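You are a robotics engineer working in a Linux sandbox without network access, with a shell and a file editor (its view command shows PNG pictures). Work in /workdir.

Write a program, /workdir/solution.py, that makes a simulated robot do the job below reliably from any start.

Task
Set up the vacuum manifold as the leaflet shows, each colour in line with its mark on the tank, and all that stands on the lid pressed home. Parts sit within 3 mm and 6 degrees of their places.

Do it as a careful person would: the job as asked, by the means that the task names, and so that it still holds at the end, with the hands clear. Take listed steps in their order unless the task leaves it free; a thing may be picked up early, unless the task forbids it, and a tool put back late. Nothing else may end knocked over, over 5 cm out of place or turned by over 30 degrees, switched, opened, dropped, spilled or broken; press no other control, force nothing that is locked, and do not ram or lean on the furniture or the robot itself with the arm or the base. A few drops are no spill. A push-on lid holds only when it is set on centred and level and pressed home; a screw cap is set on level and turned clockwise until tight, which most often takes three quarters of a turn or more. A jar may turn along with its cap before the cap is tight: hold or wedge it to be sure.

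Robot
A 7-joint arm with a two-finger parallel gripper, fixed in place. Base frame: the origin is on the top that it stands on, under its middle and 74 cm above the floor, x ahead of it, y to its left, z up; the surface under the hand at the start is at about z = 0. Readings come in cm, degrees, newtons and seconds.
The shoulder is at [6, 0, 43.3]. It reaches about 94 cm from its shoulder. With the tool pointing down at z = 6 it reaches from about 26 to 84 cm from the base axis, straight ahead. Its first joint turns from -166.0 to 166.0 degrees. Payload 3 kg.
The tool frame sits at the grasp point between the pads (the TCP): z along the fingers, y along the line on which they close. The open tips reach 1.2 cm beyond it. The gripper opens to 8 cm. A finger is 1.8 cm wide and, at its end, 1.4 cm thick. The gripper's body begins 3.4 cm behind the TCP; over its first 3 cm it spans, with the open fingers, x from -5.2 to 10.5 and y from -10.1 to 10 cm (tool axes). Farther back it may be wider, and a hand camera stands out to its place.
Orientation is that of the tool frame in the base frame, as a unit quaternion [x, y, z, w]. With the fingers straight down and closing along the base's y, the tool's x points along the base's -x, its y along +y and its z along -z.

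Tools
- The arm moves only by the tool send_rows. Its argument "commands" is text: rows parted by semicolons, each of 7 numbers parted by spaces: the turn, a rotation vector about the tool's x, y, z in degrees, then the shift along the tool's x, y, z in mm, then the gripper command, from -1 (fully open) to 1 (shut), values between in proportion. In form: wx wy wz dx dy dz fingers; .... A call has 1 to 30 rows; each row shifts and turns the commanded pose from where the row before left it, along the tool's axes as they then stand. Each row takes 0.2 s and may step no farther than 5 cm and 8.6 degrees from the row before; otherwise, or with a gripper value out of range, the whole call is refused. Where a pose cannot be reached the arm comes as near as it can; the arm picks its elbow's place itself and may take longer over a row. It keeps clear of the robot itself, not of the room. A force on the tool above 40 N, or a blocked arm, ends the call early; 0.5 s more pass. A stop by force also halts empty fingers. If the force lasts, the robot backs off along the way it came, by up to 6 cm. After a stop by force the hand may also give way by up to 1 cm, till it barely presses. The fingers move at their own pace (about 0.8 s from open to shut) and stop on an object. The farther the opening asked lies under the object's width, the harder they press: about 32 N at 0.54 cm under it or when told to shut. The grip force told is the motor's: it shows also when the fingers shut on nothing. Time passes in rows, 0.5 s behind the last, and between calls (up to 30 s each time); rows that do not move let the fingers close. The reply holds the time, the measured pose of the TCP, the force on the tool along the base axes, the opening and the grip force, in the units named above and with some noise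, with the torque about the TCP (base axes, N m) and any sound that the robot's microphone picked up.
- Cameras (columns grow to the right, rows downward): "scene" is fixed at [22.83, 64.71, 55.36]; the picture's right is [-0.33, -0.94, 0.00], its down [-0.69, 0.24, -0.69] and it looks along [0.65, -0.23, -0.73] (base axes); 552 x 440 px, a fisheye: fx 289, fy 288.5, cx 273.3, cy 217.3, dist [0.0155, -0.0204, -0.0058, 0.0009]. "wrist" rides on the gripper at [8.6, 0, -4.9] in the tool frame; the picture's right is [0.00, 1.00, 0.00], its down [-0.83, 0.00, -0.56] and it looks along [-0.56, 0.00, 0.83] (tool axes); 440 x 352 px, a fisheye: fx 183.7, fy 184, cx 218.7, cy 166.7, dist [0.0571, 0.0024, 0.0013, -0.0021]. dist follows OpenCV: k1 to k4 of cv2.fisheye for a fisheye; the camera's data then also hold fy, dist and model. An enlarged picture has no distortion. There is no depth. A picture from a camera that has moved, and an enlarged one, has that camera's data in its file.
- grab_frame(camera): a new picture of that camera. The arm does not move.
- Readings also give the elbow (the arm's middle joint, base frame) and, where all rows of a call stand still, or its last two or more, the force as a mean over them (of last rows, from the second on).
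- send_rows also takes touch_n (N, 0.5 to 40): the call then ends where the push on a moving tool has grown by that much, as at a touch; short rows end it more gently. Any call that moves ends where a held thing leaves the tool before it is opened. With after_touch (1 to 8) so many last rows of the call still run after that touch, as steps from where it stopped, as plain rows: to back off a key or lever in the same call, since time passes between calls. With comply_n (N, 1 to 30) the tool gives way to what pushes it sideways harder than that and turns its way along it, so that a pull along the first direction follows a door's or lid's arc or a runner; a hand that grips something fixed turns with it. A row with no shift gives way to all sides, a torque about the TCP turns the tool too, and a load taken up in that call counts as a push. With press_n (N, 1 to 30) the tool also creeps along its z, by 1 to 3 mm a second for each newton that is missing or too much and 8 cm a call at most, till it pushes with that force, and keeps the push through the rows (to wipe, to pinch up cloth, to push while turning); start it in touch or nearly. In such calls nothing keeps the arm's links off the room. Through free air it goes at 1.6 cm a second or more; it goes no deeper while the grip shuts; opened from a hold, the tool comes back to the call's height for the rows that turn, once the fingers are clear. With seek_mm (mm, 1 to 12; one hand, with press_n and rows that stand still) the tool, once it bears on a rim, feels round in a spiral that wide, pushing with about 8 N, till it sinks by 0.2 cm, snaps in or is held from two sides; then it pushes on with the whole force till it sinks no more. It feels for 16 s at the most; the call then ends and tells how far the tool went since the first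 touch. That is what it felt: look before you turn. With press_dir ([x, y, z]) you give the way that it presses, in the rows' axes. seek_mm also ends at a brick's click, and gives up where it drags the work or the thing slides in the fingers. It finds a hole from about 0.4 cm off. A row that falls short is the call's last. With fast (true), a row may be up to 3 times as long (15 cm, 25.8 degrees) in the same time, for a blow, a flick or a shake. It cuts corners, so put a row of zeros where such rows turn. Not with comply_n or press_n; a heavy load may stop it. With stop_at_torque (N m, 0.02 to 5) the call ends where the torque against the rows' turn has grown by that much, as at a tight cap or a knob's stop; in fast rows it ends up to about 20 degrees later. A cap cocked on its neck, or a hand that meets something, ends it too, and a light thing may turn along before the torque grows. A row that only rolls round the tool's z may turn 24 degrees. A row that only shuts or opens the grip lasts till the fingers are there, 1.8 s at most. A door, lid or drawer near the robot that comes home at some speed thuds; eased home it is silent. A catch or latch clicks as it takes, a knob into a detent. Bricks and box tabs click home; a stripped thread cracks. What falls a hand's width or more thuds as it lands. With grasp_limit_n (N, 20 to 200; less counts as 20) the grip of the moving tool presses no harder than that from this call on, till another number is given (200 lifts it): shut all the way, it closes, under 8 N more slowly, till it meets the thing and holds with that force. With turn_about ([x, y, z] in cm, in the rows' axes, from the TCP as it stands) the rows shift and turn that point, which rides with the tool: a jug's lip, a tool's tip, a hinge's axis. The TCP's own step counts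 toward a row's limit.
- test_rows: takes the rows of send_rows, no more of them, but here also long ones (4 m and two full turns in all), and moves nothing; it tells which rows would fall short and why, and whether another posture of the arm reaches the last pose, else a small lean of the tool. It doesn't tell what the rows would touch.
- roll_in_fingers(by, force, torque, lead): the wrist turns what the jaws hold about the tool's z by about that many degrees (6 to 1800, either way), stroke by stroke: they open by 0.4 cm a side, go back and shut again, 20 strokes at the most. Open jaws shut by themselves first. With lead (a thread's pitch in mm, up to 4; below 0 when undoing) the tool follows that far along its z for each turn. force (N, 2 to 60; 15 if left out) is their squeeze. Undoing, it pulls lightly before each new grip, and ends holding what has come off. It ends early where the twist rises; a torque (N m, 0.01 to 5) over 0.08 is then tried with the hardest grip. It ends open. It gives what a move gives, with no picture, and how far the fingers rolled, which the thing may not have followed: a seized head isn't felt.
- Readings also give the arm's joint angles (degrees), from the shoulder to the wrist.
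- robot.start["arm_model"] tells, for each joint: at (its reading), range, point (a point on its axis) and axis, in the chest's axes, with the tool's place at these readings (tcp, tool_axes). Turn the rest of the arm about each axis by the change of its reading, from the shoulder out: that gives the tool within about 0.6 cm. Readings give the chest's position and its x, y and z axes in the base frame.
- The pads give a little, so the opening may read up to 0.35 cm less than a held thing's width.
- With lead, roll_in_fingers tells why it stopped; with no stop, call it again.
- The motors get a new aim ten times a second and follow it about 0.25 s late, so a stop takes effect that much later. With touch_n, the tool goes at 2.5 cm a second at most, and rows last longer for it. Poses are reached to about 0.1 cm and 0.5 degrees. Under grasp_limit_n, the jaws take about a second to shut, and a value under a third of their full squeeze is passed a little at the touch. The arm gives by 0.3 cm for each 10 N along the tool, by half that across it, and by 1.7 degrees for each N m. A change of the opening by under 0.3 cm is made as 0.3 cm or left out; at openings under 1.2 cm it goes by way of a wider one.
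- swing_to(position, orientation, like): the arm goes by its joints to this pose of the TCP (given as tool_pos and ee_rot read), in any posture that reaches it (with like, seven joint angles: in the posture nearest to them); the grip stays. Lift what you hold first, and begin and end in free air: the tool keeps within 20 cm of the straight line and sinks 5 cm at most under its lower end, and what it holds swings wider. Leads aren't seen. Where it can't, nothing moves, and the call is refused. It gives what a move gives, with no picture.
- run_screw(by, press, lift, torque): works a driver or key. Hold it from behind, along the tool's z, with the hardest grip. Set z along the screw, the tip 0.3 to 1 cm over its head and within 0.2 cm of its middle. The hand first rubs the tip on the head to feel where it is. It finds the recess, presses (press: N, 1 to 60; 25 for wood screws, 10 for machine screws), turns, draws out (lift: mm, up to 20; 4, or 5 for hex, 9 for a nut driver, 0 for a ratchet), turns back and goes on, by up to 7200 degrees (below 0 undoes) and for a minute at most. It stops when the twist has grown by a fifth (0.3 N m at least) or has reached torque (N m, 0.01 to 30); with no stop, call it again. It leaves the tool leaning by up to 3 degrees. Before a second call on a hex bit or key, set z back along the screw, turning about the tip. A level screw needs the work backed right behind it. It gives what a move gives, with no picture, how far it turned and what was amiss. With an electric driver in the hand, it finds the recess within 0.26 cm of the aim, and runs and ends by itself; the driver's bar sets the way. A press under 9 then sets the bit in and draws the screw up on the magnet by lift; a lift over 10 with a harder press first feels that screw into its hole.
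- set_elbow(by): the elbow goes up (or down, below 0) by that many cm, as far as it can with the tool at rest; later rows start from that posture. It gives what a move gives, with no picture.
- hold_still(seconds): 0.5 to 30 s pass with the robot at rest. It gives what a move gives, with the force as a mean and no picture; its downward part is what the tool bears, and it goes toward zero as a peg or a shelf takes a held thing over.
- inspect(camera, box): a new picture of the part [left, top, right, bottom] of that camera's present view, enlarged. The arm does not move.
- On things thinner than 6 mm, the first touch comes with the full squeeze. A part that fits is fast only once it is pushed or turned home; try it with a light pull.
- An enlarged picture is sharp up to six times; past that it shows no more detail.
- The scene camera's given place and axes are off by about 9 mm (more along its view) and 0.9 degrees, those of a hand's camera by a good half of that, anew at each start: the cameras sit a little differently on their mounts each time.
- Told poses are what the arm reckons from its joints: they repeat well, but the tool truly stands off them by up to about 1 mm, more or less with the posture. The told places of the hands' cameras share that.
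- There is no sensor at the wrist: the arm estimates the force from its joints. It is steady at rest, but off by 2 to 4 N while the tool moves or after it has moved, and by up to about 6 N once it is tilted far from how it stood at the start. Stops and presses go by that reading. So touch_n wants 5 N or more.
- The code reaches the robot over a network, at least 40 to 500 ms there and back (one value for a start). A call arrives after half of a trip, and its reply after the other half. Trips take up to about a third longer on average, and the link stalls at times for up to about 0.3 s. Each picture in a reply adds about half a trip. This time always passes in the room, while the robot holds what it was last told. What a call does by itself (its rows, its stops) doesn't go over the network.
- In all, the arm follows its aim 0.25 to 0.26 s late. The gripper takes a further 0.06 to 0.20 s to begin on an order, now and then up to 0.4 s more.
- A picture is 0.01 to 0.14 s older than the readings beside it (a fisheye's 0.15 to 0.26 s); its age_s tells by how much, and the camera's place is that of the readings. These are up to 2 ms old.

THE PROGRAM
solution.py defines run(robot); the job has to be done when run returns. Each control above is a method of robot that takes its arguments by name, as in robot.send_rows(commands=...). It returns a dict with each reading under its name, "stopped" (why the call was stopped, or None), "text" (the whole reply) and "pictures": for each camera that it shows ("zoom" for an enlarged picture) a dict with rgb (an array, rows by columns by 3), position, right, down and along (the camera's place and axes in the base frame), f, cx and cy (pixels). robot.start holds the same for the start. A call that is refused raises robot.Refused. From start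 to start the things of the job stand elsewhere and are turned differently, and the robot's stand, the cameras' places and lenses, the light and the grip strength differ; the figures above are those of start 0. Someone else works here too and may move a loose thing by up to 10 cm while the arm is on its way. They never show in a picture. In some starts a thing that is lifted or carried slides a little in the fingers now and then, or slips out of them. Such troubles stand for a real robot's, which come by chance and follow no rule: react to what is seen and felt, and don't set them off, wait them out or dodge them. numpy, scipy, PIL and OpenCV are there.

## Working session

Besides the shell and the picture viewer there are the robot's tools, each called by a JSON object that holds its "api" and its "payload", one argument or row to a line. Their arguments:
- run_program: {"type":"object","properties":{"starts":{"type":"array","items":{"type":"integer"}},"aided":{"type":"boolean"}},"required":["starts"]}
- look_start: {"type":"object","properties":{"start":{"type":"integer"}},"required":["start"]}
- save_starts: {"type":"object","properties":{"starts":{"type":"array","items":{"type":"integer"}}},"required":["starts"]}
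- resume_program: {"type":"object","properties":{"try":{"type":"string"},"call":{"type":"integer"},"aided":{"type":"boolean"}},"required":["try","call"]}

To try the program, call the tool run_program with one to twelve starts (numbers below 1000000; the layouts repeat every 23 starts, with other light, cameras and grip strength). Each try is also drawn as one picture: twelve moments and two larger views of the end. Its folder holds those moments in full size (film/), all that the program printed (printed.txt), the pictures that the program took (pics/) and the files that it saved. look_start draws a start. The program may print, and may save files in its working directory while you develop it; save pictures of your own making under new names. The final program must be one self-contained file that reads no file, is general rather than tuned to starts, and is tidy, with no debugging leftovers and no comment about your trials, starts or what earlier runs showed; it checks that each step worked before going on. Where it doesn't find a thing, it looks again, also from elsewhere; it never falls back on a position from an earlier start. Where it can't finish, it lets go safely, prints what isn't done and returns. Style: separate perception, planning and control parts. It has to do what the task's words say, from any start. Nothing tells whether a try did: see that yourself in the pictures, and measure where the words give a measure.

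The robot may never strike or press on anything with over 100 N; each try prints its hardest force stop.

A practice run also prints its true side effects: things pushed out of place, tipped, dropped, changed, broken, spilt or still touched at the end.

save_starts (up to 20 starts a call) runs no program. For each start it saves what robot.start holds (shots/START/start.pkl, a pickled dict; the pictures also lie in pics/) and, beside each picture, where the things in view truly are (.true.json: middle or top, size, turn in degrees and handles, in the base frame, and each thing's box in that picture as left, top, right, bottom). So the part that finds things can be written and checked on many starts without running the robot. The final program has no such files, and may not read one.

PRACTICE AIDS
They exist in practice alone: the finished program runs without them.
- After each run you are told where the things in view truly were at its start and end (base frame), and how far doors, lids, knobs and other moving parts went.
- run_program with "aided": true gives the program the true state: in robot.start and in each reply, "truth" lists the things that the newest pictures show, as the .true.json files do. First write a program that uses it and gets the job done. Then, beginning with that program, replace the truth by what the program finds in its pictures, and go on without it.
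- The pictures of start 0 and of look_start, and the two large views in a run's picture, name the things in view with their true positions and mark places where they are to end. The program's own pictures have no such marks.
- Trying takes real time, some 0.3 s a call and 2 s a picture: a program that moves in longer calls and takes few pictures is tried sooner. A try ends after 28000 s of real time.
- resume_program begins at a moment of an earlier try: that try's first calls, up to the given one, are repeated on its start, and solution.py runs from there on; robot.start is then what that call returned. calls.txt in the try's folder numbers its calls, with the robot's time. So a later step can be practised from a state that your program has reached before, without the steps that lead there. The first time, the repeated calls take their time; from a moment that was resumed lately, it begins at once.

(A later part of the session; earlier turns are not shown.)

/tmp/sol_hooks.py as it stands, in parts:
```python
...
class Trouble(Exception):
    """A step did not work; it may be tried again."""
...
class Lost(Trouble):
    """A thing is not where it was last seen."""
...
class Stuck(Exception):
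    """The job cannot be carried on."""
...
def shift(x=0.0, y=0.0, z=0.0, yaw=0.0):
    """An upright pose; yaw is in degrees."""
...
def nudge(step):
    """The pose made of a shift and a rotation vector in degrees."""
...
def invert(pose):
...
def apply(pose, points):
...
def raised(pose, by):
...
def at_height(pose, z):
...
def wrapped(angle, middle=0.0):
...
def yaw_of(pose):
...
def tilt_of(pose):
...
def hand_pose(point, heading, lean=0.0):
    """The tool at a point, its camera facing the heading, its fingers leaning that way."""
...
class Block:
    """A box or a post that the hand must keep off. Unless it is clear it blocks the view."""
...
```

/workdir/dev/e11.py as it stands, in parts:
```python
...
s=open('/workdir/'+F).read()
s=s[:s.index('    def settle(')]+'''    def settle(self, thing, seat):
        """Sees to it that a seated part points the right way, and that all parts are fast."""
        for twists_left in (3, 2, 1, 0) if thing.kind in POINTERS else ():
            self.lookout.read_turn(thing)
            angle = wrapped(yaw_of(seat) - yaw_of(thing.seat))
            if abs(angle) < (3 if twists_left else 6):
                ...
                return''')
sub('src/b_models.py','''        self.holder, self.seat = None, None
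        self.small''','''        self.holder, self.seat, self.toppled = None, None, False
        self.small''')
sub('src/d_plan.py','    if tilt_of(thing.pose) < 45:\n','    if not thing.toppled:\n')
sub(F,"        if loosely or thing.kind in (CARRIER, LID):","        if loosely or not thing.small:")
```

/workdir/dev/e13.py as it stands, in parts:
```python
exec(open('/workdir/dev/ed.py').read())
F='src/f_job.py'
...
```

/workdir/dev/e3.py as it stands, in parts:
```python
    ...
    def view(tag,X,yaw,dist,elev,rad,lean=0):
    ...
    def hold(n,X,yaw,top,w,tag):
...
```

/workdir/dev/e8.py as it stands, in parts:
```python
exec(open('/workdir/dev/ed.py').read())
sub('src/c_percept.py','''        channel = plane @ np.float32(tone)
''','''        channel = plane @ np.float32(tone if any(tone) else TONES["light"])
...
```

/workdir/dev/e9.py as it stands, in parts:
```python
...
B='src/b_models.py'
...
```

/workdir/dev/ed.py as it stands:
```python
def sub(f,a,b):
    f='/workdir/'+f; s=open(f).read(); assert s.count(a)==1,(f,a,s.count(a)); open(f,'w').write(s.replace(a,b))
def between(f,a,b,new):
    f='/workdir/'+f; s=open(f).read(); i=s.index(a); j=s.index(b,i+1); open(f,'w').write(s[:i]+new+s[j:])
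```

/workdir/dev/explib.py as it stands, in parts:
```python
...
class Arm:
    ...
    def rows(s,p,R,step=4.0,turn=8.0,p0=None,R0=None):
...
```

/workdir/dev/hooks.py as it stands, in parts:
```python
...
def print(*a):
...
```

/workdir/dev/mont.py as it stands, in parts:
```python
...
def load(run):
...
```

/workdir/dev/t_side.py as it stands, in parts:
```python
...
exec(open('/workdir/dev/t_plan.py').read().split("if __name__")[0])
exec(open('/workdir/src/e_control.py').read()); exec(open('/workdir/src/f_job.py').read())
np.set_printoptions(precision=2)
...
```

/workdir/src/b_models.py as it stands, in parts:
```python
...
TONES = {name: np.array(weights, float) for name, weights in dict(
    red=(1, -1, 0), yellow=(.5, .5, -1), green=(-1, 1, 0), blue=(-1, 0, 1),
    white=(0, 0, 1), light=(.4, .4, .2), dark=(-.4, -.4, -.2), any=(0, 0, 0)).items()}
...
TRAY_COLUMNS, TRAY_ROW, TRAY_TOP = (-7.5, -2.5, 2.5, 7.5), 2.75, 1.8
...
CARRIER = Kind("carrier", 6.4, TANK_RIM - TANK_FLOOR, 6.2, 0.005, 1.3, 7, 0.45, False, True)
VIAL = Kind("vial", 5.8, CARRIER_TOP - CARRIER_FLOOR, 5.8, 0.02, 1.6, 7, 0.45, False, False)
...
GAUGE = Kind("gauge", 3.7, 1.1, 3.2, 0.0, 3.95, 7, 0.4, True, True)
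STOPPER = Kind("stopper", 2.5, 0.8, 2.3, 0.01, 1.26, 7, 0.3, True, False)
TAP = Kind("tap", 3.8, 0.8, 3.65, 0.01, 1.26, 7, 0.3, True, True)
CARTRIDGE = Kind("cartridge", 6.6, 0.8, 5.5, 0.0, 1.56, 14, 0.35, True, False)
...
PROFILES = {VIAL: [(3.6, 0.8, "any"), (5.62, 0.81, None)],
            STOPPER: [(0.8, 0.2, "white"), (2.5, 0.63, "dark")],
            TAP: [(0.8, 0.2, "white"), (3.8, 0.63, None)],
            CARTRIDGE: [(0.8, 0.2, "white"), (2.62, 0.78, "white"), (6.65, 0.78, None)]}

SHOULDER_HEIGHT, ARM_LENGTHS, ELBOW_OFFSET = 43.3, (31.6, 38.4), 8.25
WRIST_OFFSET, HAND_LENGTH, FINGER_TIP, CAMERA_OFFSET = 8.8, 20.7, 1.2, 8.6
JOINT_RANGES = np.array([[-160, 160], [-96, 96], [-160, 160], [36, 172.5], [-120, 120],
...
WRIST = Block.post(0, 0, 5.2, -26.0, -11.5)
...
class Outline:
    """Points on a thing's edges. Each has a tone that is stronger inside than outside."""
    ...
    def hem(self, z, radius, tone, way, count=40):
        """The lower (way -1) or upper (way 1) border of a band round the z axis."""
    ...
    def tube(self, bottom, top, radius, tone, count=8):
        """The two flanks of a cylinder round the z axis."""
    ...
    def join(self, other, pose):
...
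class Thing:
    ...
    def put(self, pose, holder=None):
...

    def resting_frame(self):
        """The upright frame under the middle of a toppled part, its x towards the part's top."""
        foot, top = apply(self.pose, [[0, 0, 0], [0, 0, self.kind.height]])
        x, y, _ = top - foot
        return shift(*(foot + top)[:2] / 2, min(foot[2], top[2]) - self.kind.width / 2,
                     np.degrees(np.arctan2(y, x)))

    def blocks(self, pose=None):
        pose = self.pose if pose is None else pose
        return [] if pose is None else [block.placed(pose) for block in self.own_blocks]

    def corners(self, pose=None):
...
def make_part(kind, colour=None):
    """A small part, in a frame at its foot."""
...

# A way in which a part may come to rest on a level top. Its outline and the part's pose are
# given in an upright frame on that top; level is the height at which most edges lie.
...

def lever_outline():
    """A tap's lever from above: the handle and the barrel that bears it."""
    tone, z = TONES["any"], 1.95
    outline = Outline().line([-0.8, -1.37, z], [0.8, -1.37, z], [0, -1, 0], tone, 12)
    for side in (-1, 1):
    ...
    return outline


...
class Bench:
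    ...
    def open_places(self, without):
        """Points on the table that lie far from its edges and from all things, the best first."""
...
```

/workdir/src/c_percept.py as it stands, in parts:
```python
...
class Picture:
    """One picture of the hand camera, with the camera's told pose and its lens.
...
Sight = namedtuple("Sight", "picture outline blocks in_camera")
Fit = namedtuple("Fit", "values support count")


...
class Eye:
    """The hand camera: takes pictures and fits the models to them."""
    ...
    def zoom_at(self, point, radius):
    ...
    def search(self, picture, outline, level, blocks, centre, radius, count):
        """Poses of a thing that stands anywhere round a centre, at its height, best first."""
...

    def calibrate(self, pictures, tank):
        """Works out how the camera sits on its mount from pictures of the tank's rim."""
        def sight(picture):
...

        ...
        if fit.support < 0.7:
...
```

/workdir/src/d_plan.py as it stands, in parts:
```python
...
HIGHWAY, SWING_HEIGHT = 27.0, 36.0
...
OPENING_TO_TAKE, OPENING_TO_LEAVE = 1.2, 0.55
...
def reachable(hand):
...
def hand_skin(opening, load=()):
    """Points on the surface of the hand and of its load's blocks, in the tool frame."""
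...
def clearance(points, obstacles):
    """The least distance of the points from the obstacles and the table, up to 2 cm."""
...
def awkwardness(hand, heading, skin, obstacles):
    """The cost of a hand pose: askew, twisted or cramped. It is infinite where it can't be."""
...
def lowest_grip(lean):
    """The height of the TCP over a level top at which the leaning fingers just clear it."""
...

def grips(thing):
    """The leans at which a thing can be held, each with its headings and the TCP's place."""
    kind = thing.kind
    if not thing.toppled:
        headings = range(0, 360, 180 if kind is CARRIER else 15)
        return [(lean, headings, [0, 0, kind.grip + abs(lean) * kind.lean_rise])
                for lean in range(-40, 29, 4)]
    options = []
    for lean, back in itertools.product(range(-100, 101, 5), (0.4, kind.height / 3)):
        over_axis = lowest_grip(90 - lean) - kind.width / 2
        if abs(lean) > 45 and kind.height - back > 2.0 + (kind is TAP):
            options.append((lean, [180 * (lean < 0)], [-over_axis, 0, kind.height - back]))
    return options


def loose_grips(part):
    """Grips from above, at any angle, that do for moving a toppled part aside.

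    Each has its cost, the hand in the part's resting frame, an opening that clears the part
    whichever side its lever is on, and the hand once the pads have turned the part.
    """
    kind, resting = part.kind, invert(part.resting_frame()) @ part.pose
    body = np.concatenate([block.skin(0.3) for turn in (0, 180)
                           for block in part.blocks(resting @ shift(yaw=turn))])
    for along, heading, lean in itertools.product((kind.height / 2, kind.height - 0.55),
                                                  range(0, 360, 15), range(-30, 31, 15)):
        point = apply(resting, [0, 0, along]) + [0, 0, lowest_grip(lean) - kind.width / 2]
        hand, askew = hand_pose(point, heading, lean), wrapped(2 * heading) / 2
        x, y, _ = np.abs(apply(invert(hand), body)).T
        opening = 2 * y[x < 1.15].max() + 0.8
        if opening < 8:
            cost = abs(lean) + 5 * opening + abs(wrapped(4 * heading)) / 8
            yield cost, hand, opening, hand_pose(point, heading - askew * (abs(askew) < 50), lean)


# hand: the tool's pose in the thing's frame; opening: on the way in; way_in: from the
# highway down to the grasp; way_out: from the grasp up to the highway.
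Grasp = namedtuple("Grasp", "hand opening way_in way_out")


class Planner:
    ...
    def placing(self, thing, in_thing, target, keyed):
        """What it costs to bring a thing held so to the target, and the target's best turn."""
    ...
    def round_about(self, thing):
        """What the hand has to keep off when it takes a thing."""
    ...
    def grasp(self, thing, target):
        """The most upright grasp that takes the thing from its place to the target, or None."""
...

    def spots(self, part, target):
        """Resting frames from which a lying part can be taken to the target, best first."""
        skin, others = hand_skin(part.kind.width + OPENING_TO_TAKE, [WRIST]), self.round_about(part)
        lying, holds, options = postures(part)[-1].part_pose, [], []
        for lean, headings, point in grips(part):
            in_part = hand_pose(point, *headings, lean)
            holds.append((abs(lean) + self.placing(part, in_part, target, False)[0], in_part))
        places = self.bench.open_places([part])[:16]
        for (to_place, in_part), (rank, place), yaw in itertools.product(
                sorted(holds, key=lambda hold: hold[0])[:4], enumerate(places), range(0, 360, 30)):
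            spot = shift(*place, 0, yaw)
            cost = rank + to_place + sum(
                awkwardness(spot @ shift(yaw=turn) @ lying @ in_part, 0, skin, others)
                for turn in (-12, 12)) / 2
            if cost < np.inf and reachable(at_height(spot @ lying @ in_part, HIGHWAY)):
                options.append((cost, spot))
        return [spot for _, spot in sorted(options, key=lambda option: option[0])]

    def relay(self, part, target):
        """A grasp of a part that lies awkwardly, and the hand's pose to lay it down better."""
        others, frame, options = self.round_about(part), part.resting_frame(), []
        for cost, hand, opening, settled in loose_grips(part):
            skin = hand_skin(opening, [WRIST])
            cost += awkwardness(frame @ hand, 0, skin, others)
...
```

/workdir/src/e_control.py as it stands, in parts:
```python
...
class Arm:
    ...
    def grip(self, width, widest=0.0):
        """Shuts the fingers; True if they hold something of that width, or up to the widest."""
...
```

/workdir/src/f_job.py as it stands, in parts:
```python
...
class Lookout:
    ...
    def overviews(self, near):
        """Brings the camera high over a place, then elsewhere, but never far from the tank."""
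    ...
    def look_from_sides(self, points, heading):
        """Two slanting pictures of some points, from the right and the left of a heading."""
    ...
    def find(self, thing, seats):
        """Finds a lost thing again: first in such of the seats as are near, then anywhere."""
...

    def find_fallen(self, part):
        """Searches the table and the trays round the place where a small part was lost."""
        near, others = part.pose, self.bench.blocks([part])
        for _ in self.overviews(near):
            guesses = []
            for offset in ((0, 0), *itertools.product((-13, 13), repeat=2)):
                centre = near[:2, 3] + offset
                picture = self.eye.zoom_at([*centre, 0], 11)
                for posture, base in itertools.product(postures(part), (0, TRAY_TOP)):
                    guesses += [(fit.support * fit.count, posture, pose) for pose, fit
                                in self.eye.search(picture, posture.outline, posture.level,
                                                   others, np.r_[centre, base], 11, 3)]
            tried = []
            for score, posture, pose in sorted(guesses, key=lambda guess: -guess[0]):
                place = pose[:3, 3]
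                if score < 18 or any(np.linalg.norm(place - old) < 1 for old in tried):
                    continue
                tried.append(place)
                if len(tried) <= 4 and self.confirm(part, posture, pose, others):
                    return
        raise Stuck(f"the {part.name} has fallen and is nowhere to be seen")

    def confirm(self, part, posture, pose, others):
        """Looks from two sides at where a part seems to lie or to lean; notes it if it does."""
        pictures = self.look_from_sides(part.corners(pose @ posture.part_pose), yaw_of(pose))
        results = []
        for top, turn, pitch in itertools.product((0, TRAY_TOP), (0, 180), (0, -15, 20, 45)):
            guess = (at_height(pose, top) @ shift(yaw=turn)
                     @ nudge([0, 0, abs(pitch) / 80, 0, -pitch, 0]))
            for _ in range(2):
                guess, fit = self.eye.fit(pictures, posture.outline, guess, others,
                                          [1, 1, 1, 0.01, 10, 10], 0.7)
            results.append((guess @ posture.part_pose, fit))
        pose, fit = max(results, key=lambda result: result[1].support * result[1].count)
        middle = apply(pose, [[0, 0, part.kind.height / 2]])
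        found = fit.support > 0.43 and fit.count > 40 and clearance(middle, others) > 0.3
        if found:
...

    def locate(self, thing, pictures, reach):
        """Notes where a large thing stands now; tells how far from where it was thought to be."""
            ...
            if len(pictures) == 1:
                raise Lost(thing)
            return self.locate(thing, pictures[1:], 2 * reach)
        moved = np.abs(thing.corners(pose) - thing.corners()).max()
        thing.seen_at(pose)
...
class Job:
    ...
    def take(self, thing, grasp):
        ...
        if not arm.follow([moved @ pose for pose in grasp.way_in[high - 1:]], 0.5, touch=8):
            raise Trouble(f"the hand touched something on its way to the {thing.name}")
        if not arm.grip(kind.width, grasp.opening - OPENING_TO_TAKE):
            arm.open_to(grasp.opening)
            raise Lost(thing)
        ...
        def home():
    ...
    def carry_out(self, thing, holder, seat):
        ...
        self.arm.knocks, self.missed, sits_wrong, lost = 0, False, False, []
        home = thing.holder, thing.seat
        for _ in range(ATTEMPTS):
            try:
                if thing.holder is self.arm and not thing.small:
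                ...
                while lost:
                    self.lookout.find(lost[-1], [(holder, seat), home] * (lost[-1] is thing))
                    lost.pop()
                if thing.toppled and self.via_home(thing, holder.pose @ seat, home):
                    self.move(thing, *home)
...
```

```bash
cd /workdir; cat > /tmp/e.py <<'EOF'
exec(open('/workdir/dev/ed.py').read())
between('src/b_models.py','    def resting_frame(self):','    def blocks(self, pose=None):','''    def resting_frame(self):
        """The upright frame under the middle of a fallen part, its x towards the part's top."""
        ends = apply(self.pose, [[0, 0, 0], [0, 0, self.kind.height]])
        x, y, _ = ends[1] - ends[0]
        lowest = np.r_[ends, self.blocks()[0].corners()][:, 2].min()
        return shift(*ends.mean(0)[:2], lowest, np.degrees(np.arctan2(y, x)))

''')
between('src/b_models.py','# A way in which a part may come to rest','def lever_outline','''def side_outline(part):
    """The flanks and hems of a part, which show however it has fallen."""
    outline, bottom = Outline(), 0.0
    for top, radius, tone in PROFILES.get(part.kind, []):
        tone, count = TONES[tone or part.colour], int(30 * radius)
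        outline.tube(bottom, top, radius, tone, int(4 * (top - bottom)))
        outline.hem(bottom, radius, tone, -1, count).hem(top, radius, tone, 1, count)
        bottom = top
    return outline if bottom else part.outline


def at_rest(kind, tilt):
    """The pose of a part that rests over the origin, its top tilted towards x."""
    middle = np.abs(shift(yaw=tilt)[0, :2]) @ [kind.height / 2, kind.width / 2]
    return nudge([0, 0, middle, 0, tilt, 0]) @ shift(z=-kind.height / 2)


def postures(part):
    """The outlines of a part on its foot and on its side, each with the level of most edges."""
    lying = Outline().join(side_outline(part), at_rest(part.kind, 90)), part.kind.width / 2
    return [(part.outline, part.outline.rows[:, 0, 2].mean())] + [lying] * (part.kind in PROFILES)


''')
between('src/f_job.py','    def find_fallen(self, part):','    def locate(self','''    def find_fallen(self, part):
        """Searches the table and the trays round the place where a small part was lost."""
        near, others = part.pose, self.bench.blocks([part])
        for _ in self.overviews(near):
            guesses = []
            for offset in ((0, 0), *itertools.product((-13, 13), repeat=2)):
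                centre = near[:2, 3] + offset
                picture = self.eye.zoom_at([*centre, 0], 11)
                for posture, top in itertools.product(postures(part), (0, TRAY_TOP)):
                    guesses += self.eye.search(picture, *posture, others, np.r_[centre, top], 11, 3)
            tried = []
            for pose, fit in sorted(guesses, key=lambda guess: -guess[1].score):
                place = pose[:2, 3]
                if fit.score < 18 or any(np.linalg.norm(place - old) < 1 for old in tried):
                    continue
                tried.append(place)
                if len(tried) <= 4 and self.confirm(part, pose):
                    return
        raise Stuck(f"the {part.name} has fallen and is nowhere to be seen")

    def confirm(self, part, frame):
        """Looks from two sides at where a part seems to be; notes how it rests, if it is there."""
        size = part.kind.height / 2
        region = Block(raised(frame, size), [size, 1.5, size + 1])
        pose = self.eye.fit_fallen(self.look_from_sides(region.corners(), yaw_of(frame)),
                                   part, frame)
        if pose is not None:
            part.put(pose)
            part.toppled = bool(tilt_of(pose) > 25)
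            lowest = part.resting_frame()[2, 3]
            for top in (0, TRAY_TOP):
                if abs(lowest - top) < 0.45:
                    part.put(raised(pose, top - lowest))
        return pose is not None

''')
sub('src/c_percept.py','''Fit = namedtuple("Fit", "values support count")
''','''

class Fit(namedtuple("Fit", "values support count")):
    @property
    def score(self):
        return self.support * self.count
''')
sub('src/c_percept.py','''    def calibrate(self, pictures, tank):''','''    def fit_fallen(self, pictures, part, frame):
        """The pose of a part that stands, leans or lies about an upright frame, or None."""
        outline, others, results = side_outline(part), self.bench.blocks([part]), []
        axis = [[0, 0, z] for z in np.linspace(0.8, part.kind.height - 0.3, 4)]
        for top, turn, tilt in itertools.product((0, TRAY_TOP), (0, 180), RESTING_TILTS):
            pose = at_height(frame, top) @ shift(yaw=turn) @ at_rest(part.kind, tilt)
            for _ in range(2):
                pose, fit = self.fit(pictures, outline, pose, others, [1, 1, 1, 10, 10, 0.01], 0.7,
                                     pose @ shift(z=part.kind.height / 2))
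            if fit.support > 0.43 and fit.count > 40 and clearance(apply(pose, axis), others) > 0:
                results.append((fit.score, pose))
        return max(results, key=lambda result: result[0], default=(0, None))[1]

    def calibrate(self, pictures, tank):''')
sub('src/b_models.py','''
SHOULDER_HEIGHT,''','''RESTING_TILTS = (0, 45, 70, 90, 111, 180)  # on its foot, propped up, lying, on its lever or head

SHOULDER_HEIGHT,''')
between('src/d_plan.py','def grips(thing):','# hand: the tool','''def grips(thing):
    """The leans at which a thing can be held, each with its headings and the TCP's place."""
    kind = thing.kind
    if not thing.toppled:
        headings = range(0, 360, 180 if kind is CARRIER else 15)
        return [(lean, headings, [0, 0, kind.grip + abs(lean) * kind.lean_rise])
                for lean in range(-40, 29, 4)]
    resting, options = invert(thing.resting_frame()) @ thing.pose, []
    for lean, along in itertools.product(range(-100, 101, 5), (kind.height - 0.4, kind.height / 1.5)):
        from_plumb = tilt_of(resting) - abs(lean)
        rise = lowest_grip(from_plumb) - apply(resting, [0, 0, along])[2]
        if abs(from_plumb) < 50 and along > 2.0 + (kind is TAP):
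            options.append((lean, [180 * (lean < 0)], [-1.05 * max(rise, 0), 0, along]))
    return options


def loose_grips(part):
    """Grips from above, at any angle, that do for moving a toppled part aside.

    Each has its cost, the hand in the part's resting frame, an opening that clears the part
    wherever its lever is, and the hand to let go with. By then the pads may have turned the
    part; one that stood on its head is tipped, so that it falls on its side.
    """
    kind, resting = part.kind, invert(part.resting_frame()) @ part.pose
    body = np.concatenate([[resting[:3, 3]]] + [block.skin(0.4) for turn in range(0, 360, 90)
                                                for block in part.blocks(resting @ shift(yaw=turn))])
    for along, heading, lean in itertools.product((1.0, kind.height / 2, kind.height - 0.4),
                                                  range(0, 360, 15), range(-30, 31, 15)):
        x, y, z = apply(resting, [0, 0, along])
        point, askew = [x, y, max(z + 0.3, lowest_grip(lean))], wrapped(2 * heading) / 2
        hand = hand_pose(point, heading, lean)
        inside = apply(invert(hand), body)
        inside = inside[(np.abs(inside[:, 0]) < 1.15) & (inside[:, 2] < FINGER_TIP + 0.3)]
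        opening = 2 * np.abs(inside[:, 1]).max() + OPENING_TO_TAKE
        last = hand_pose(point, heading - askew * (abs(askew) < 50), lean)
        if tilt_of(resting) > 140:
            last = nudge([0, 0, kind.width / 2, 0, -45, 0]) @ hand_pose(point, heading - askew, lean)
        if opening < 8 and inside[:, 2].min() > -3:
            yield (abs(lean) + 5 * opening + abs(askew) / 4 + 3 * abs(along - kind.height / 2),
                   hand, opening, last)


''')
between('src/d_plan.py','    def spots(self','    def relay(self','''    def spots(self, part, target):
        """Resting frames from which a lying part can be taken to the target, best first."""
        lying = make_part(part.kind, part.colour)
        on_lever = part.kind is TAP and 100 < tilt_of(part.pose) < 140
        lying.put(at_rest(part.kind, 111 if on_lever else 90))
        lying.toppled, holds, options = True, [], []
        for lean, headings, point in grips(lying):
            in_part = hand_pose(point, *headings, lean)
            holds.append((abs(lean) + self.placing(part, in_part, target, False)[0],
                          lying.pose @ in_part))
        skin, others = hand_skin(part.kind.width + OPENING_TO_TAKE, [WRIST]), self.round_about(part)
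        holds = [hold for hold in holds if clearance(apply(hold[1], skin), []) > 0.15]
        places = self.bench.open_places([part])[:16]
        for (cost, hand), (rank, place), yaw in itertools.product(
                sorted(holds, key=lambda hold: hold[0])[:4], enumerate(places), range(0, 360, 30)):
            spot = shift(*place, 0, yaw)
            cost += rank + sum(awkwardness(spot @ shift(yaw=turn) @ hand, 0, skin, others)
                               for turn in (-12, 12)) / 2
            if cost < np.inf and reachable(at_height(spot @ hand, HIGHWAY)):
                options.append((cost, spot))
        return [spot for _, spot in sorted(options, key=lambda option: option[0])]

''')
sub('src/f_job.py','''            raise Trouble(f"the hand touched something on its way to the {thing.name}")
        if not arm.grip(kind.width, grasp.opening - OPENING_TO_TAKE):
''','''            raise Lost(thing)
        if not arm.grip(kind.width, grasp.opening - OPENING_TO_TAKE):
''')
sub('src/f_job.py','''        home = thing.holder, thing.seat
        for _ in''','''        home = thing.holder, thing.seat
        seats = [(holder, seat), home]
        for _ in''')
sub('src/f_job.py','''                    self.lookout.find(lost[-1], [(holder, seat), home] * (lost[-1] is thing))
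                    lost.pop()
''','''                    self.lookout.find(lost[-1], seats * (lost[-1] is thing))
                    if lost.pop() is thing and thing.holder is home[0]:
                        seats = seats[:1]
''')
EOF
python3 /tmp/e.py
cat > dev/t_conf.py <<'EOF'
import sys,json,time; B=sys.argv[1:]; sys.argv=sys.argv[:1]
exec(open('/workdir/dev/view.py').read().split("if __name__")[0])
from PIL import Image
KINDS={k.name:k for k in (VIAL,TAP,STOPPER,CARTRIDGE,GAUGE)}
CASES='/workdir/dev/conf.pkl'
import os
if not os.path.exists(CASES) or 'new' in B:
    cases=[]
    for d in sorted(glob.glob('/workdir/runs/03[124-9]_*')):
        if not os.path.exists(d+'/log.pkl'): continue
        L=pickle.load(open(d+'/log.pkl','rb')); seen=set()
        js=sorted(glob.glob(d+'/pics/*_zoom.json'),key=lambda f:int(f.split('/')[-1].split('_')[0])); J=[json.load(open(f)) for f in js]
        for l in L:
            if ('confirm' not in l['tag'] and 'fit_fallen' not in l['tag']) or l['tag'] in seen: continue
            seen.add(l['tag']); p=l['pic']
            k=[i for i,j in enumerate(J) if np.allclose(j['position'],p['position'],atol=.006) and abs(j['f']-p['f'])<.06 and np.allclose(j['along'],p['along'],atol=1e-3)]
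            if not k: continue
            a=dict(J[k[0]-1]); a['rgb']=np.array(Image.open(js[k[0]-1][:-4]+'png').convert('RGB'))
            T=l['truth']; T=T['things'] if isinstance(T,dict) else T
            cases.append(dict(run=d[-11:],tag=l['tag'],name=l['name'],pics=[a,p],mount=l['mount'],frame=l['pose0'],blocks=l['blocks'][:len(l['blocks'])-l['nriders']],truth=[t for t in T if l['name'] in t['name']]))
        del L
    pickle.dump(cases,open(CASES,'wb'))
cases=pickle.load(open(CASES,'rb')); print(len(cases))
class FB:
    def blocks(s,w=()): return s.b
last=None
for i,c in enumerate(cases):
    if i%2!=int(B[0]): continue
    n=c['name'].split(); part=make_part(KINDS[n[-1]],n[0] if len(n)>1 else None)
    e=Eye.__new__(Eye); e.mount=c['mount']; e.bench=FB(); e.bench.b=[Block(*b) for b in c['blocks']]
    F=c['frame']; t0=time.time(); pose=e.fit_fallen([Picture(p) for p in c['pics']],part,F)
    t=min(c['truth'],key=lambda t:np.linalg.norm(t['centre'][:2]-F[:2,3]),default=None)
    near=t and np.linalg.norm(t['centre'][:2]-F[:2,3])<2.5
    if pose is None: res='MISS %s'%t['tilt'] if near else 'none ok'
    elif not near: res='FALSE? tilt %.0f %s'%(tilt_of(pose),pose[:3,3])
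    else:
        err=t['centre']-apply(pose,[0,0,part.kind.height/2]); ok=abs(tilt_of(pose)-t['tilt'])<8 and np.abs(err).max()<.65
        res='ok' if ok else 'WRONG tilt %.0f/%s err %s'%(tilt_of(pose),t['tilt'],err)
    print(i,c['run'],c['tag'],res,flush=True)
EOF
export OMP_NUM_THREADS=1 OPENBLAS_NUM_THREADS=1; time python3 dev/t_conf.py 5 ; (python3 dev/t_conf.py 0 > /tmp/c0.txt & python3 dev/t_conf.py 1 > /tmp/c1.txt; wait); cat /tmp/c0.txt /tmp/c1.txt | sort -n | grep -v " ok$"; cat /tmp/c0.txt /tmp/c1.txt | grep -c "none ok";  cat /tmp/c0.txt /tmp/c1.txt | grep -c " ok$"
```

```text
165
8 032_start18 107 confirm blue vial WRONG tilt 10/0 err [-0.07  0.12 -1.67]
17 /032_start9 84 confirm yellow vial MISS 0
18 /032_start9 91 confirm yellow vial MISS 0
19 /032_start9 103 confirm yellow vial WRONG tilt 11/0 err [-0.19  0.18 -1.36]
29 034_start18 178 confirm blue vial FALSE? tilt 91 [ 69.97 -37.95   2.02]
32 034_start18 325 confirm stopper FALSE? tilt 89 [ 45.86 -19.16   2.68]
33 034_start18 354 confirm stopper FALSE? tilt 89 [ 63.   -51.22   0.81]
36 034_start18 538 confirm yellow tap WRONG tilt 173/179 err [-0.17 -0.21 -0.76]
65 /034_start2 667 confirm green tap WRONG tilt 69/111 err [ 0.82 -0.04 -0.2 ]
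108 /034_start4 276 confirm stopper MISS 0
134 /034_start4 886 confirm blue cartridge FALSE? tilt 91 [50.87 33.29  2.18]
139 /034_start9 189 confirm stopper MISS 180
161 /034_start9 998 confirm green tap WRONG tilt 170/180 err [-0.03 -0.23 -0.94]
165
165
72
152
real	0m4.771s
user	0m2.695s
sys	0m1.218s
```

```bash
cd /workdir; ls; wc -l src/*.py src_old7/*.py; ls dev
```

```text
dev
pics
runs
shots
solution.py
src
src_old
src_old2
src_old3
src_old4
src_old5
src_old6
src_old7
start0
v
   169 src/a_base.py
   383 src/b_models.py
   315 src/c_percept.py
   370 src/d_plan.py
   150 src/e_control.py
   608 src/f_job.py
   169 src_old7/a_base.py
   359 src_old7/b_models.py
   297 src_old7/c_percept.py
   295 src_old7/d_plan.py
   150 src_old7/e_control.py
   586 src_old7/f_job.py
  3851 total
an1.py
an2.py
an3.py
an4.py
an4b.py
build.sh
conf.pkl
core0.py
e1.py
e10.py
e11.py
e12.py
e13.py
e2.py
e3.py
e4.py
e5.py
e6.py
e7.py
e8.py
e9.py
ed.py
explib.py
hooks.py
l_drop.py
l_lay.py
l_leaf.py
lay.py
meas.py
meas2.py
meas3.py
meas4.py
meas5.py
mont.py
show.sh
t_bias.py
t_cart.py
t_case.py
t_case2.py
t_col.py
t_conf.py
t_diff.py
t_fall.py
t_fall2.py
t_fall3.py
t_fall4.py
t_fall5.py
t_fall6.py
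t_geo.py
t_hand.py
t_hand2.py
t_held.py
t_ik.py
t_lie.py
t_moved.py
t_plan.py
t_prof.py
t_prop.py
t_ptr.py
t_search.py
t_seat.py
t_seat2.py
t_see.py
t_side.py
t_slide.py
t_tank.py
t_turn.py
v2.py
v3.py
v4.py
v5.py
v_drop.py
view.py
x_drop.py
x_lie.py
x_short.py
x_slip.py
x_stats.py
x_turn.py
```

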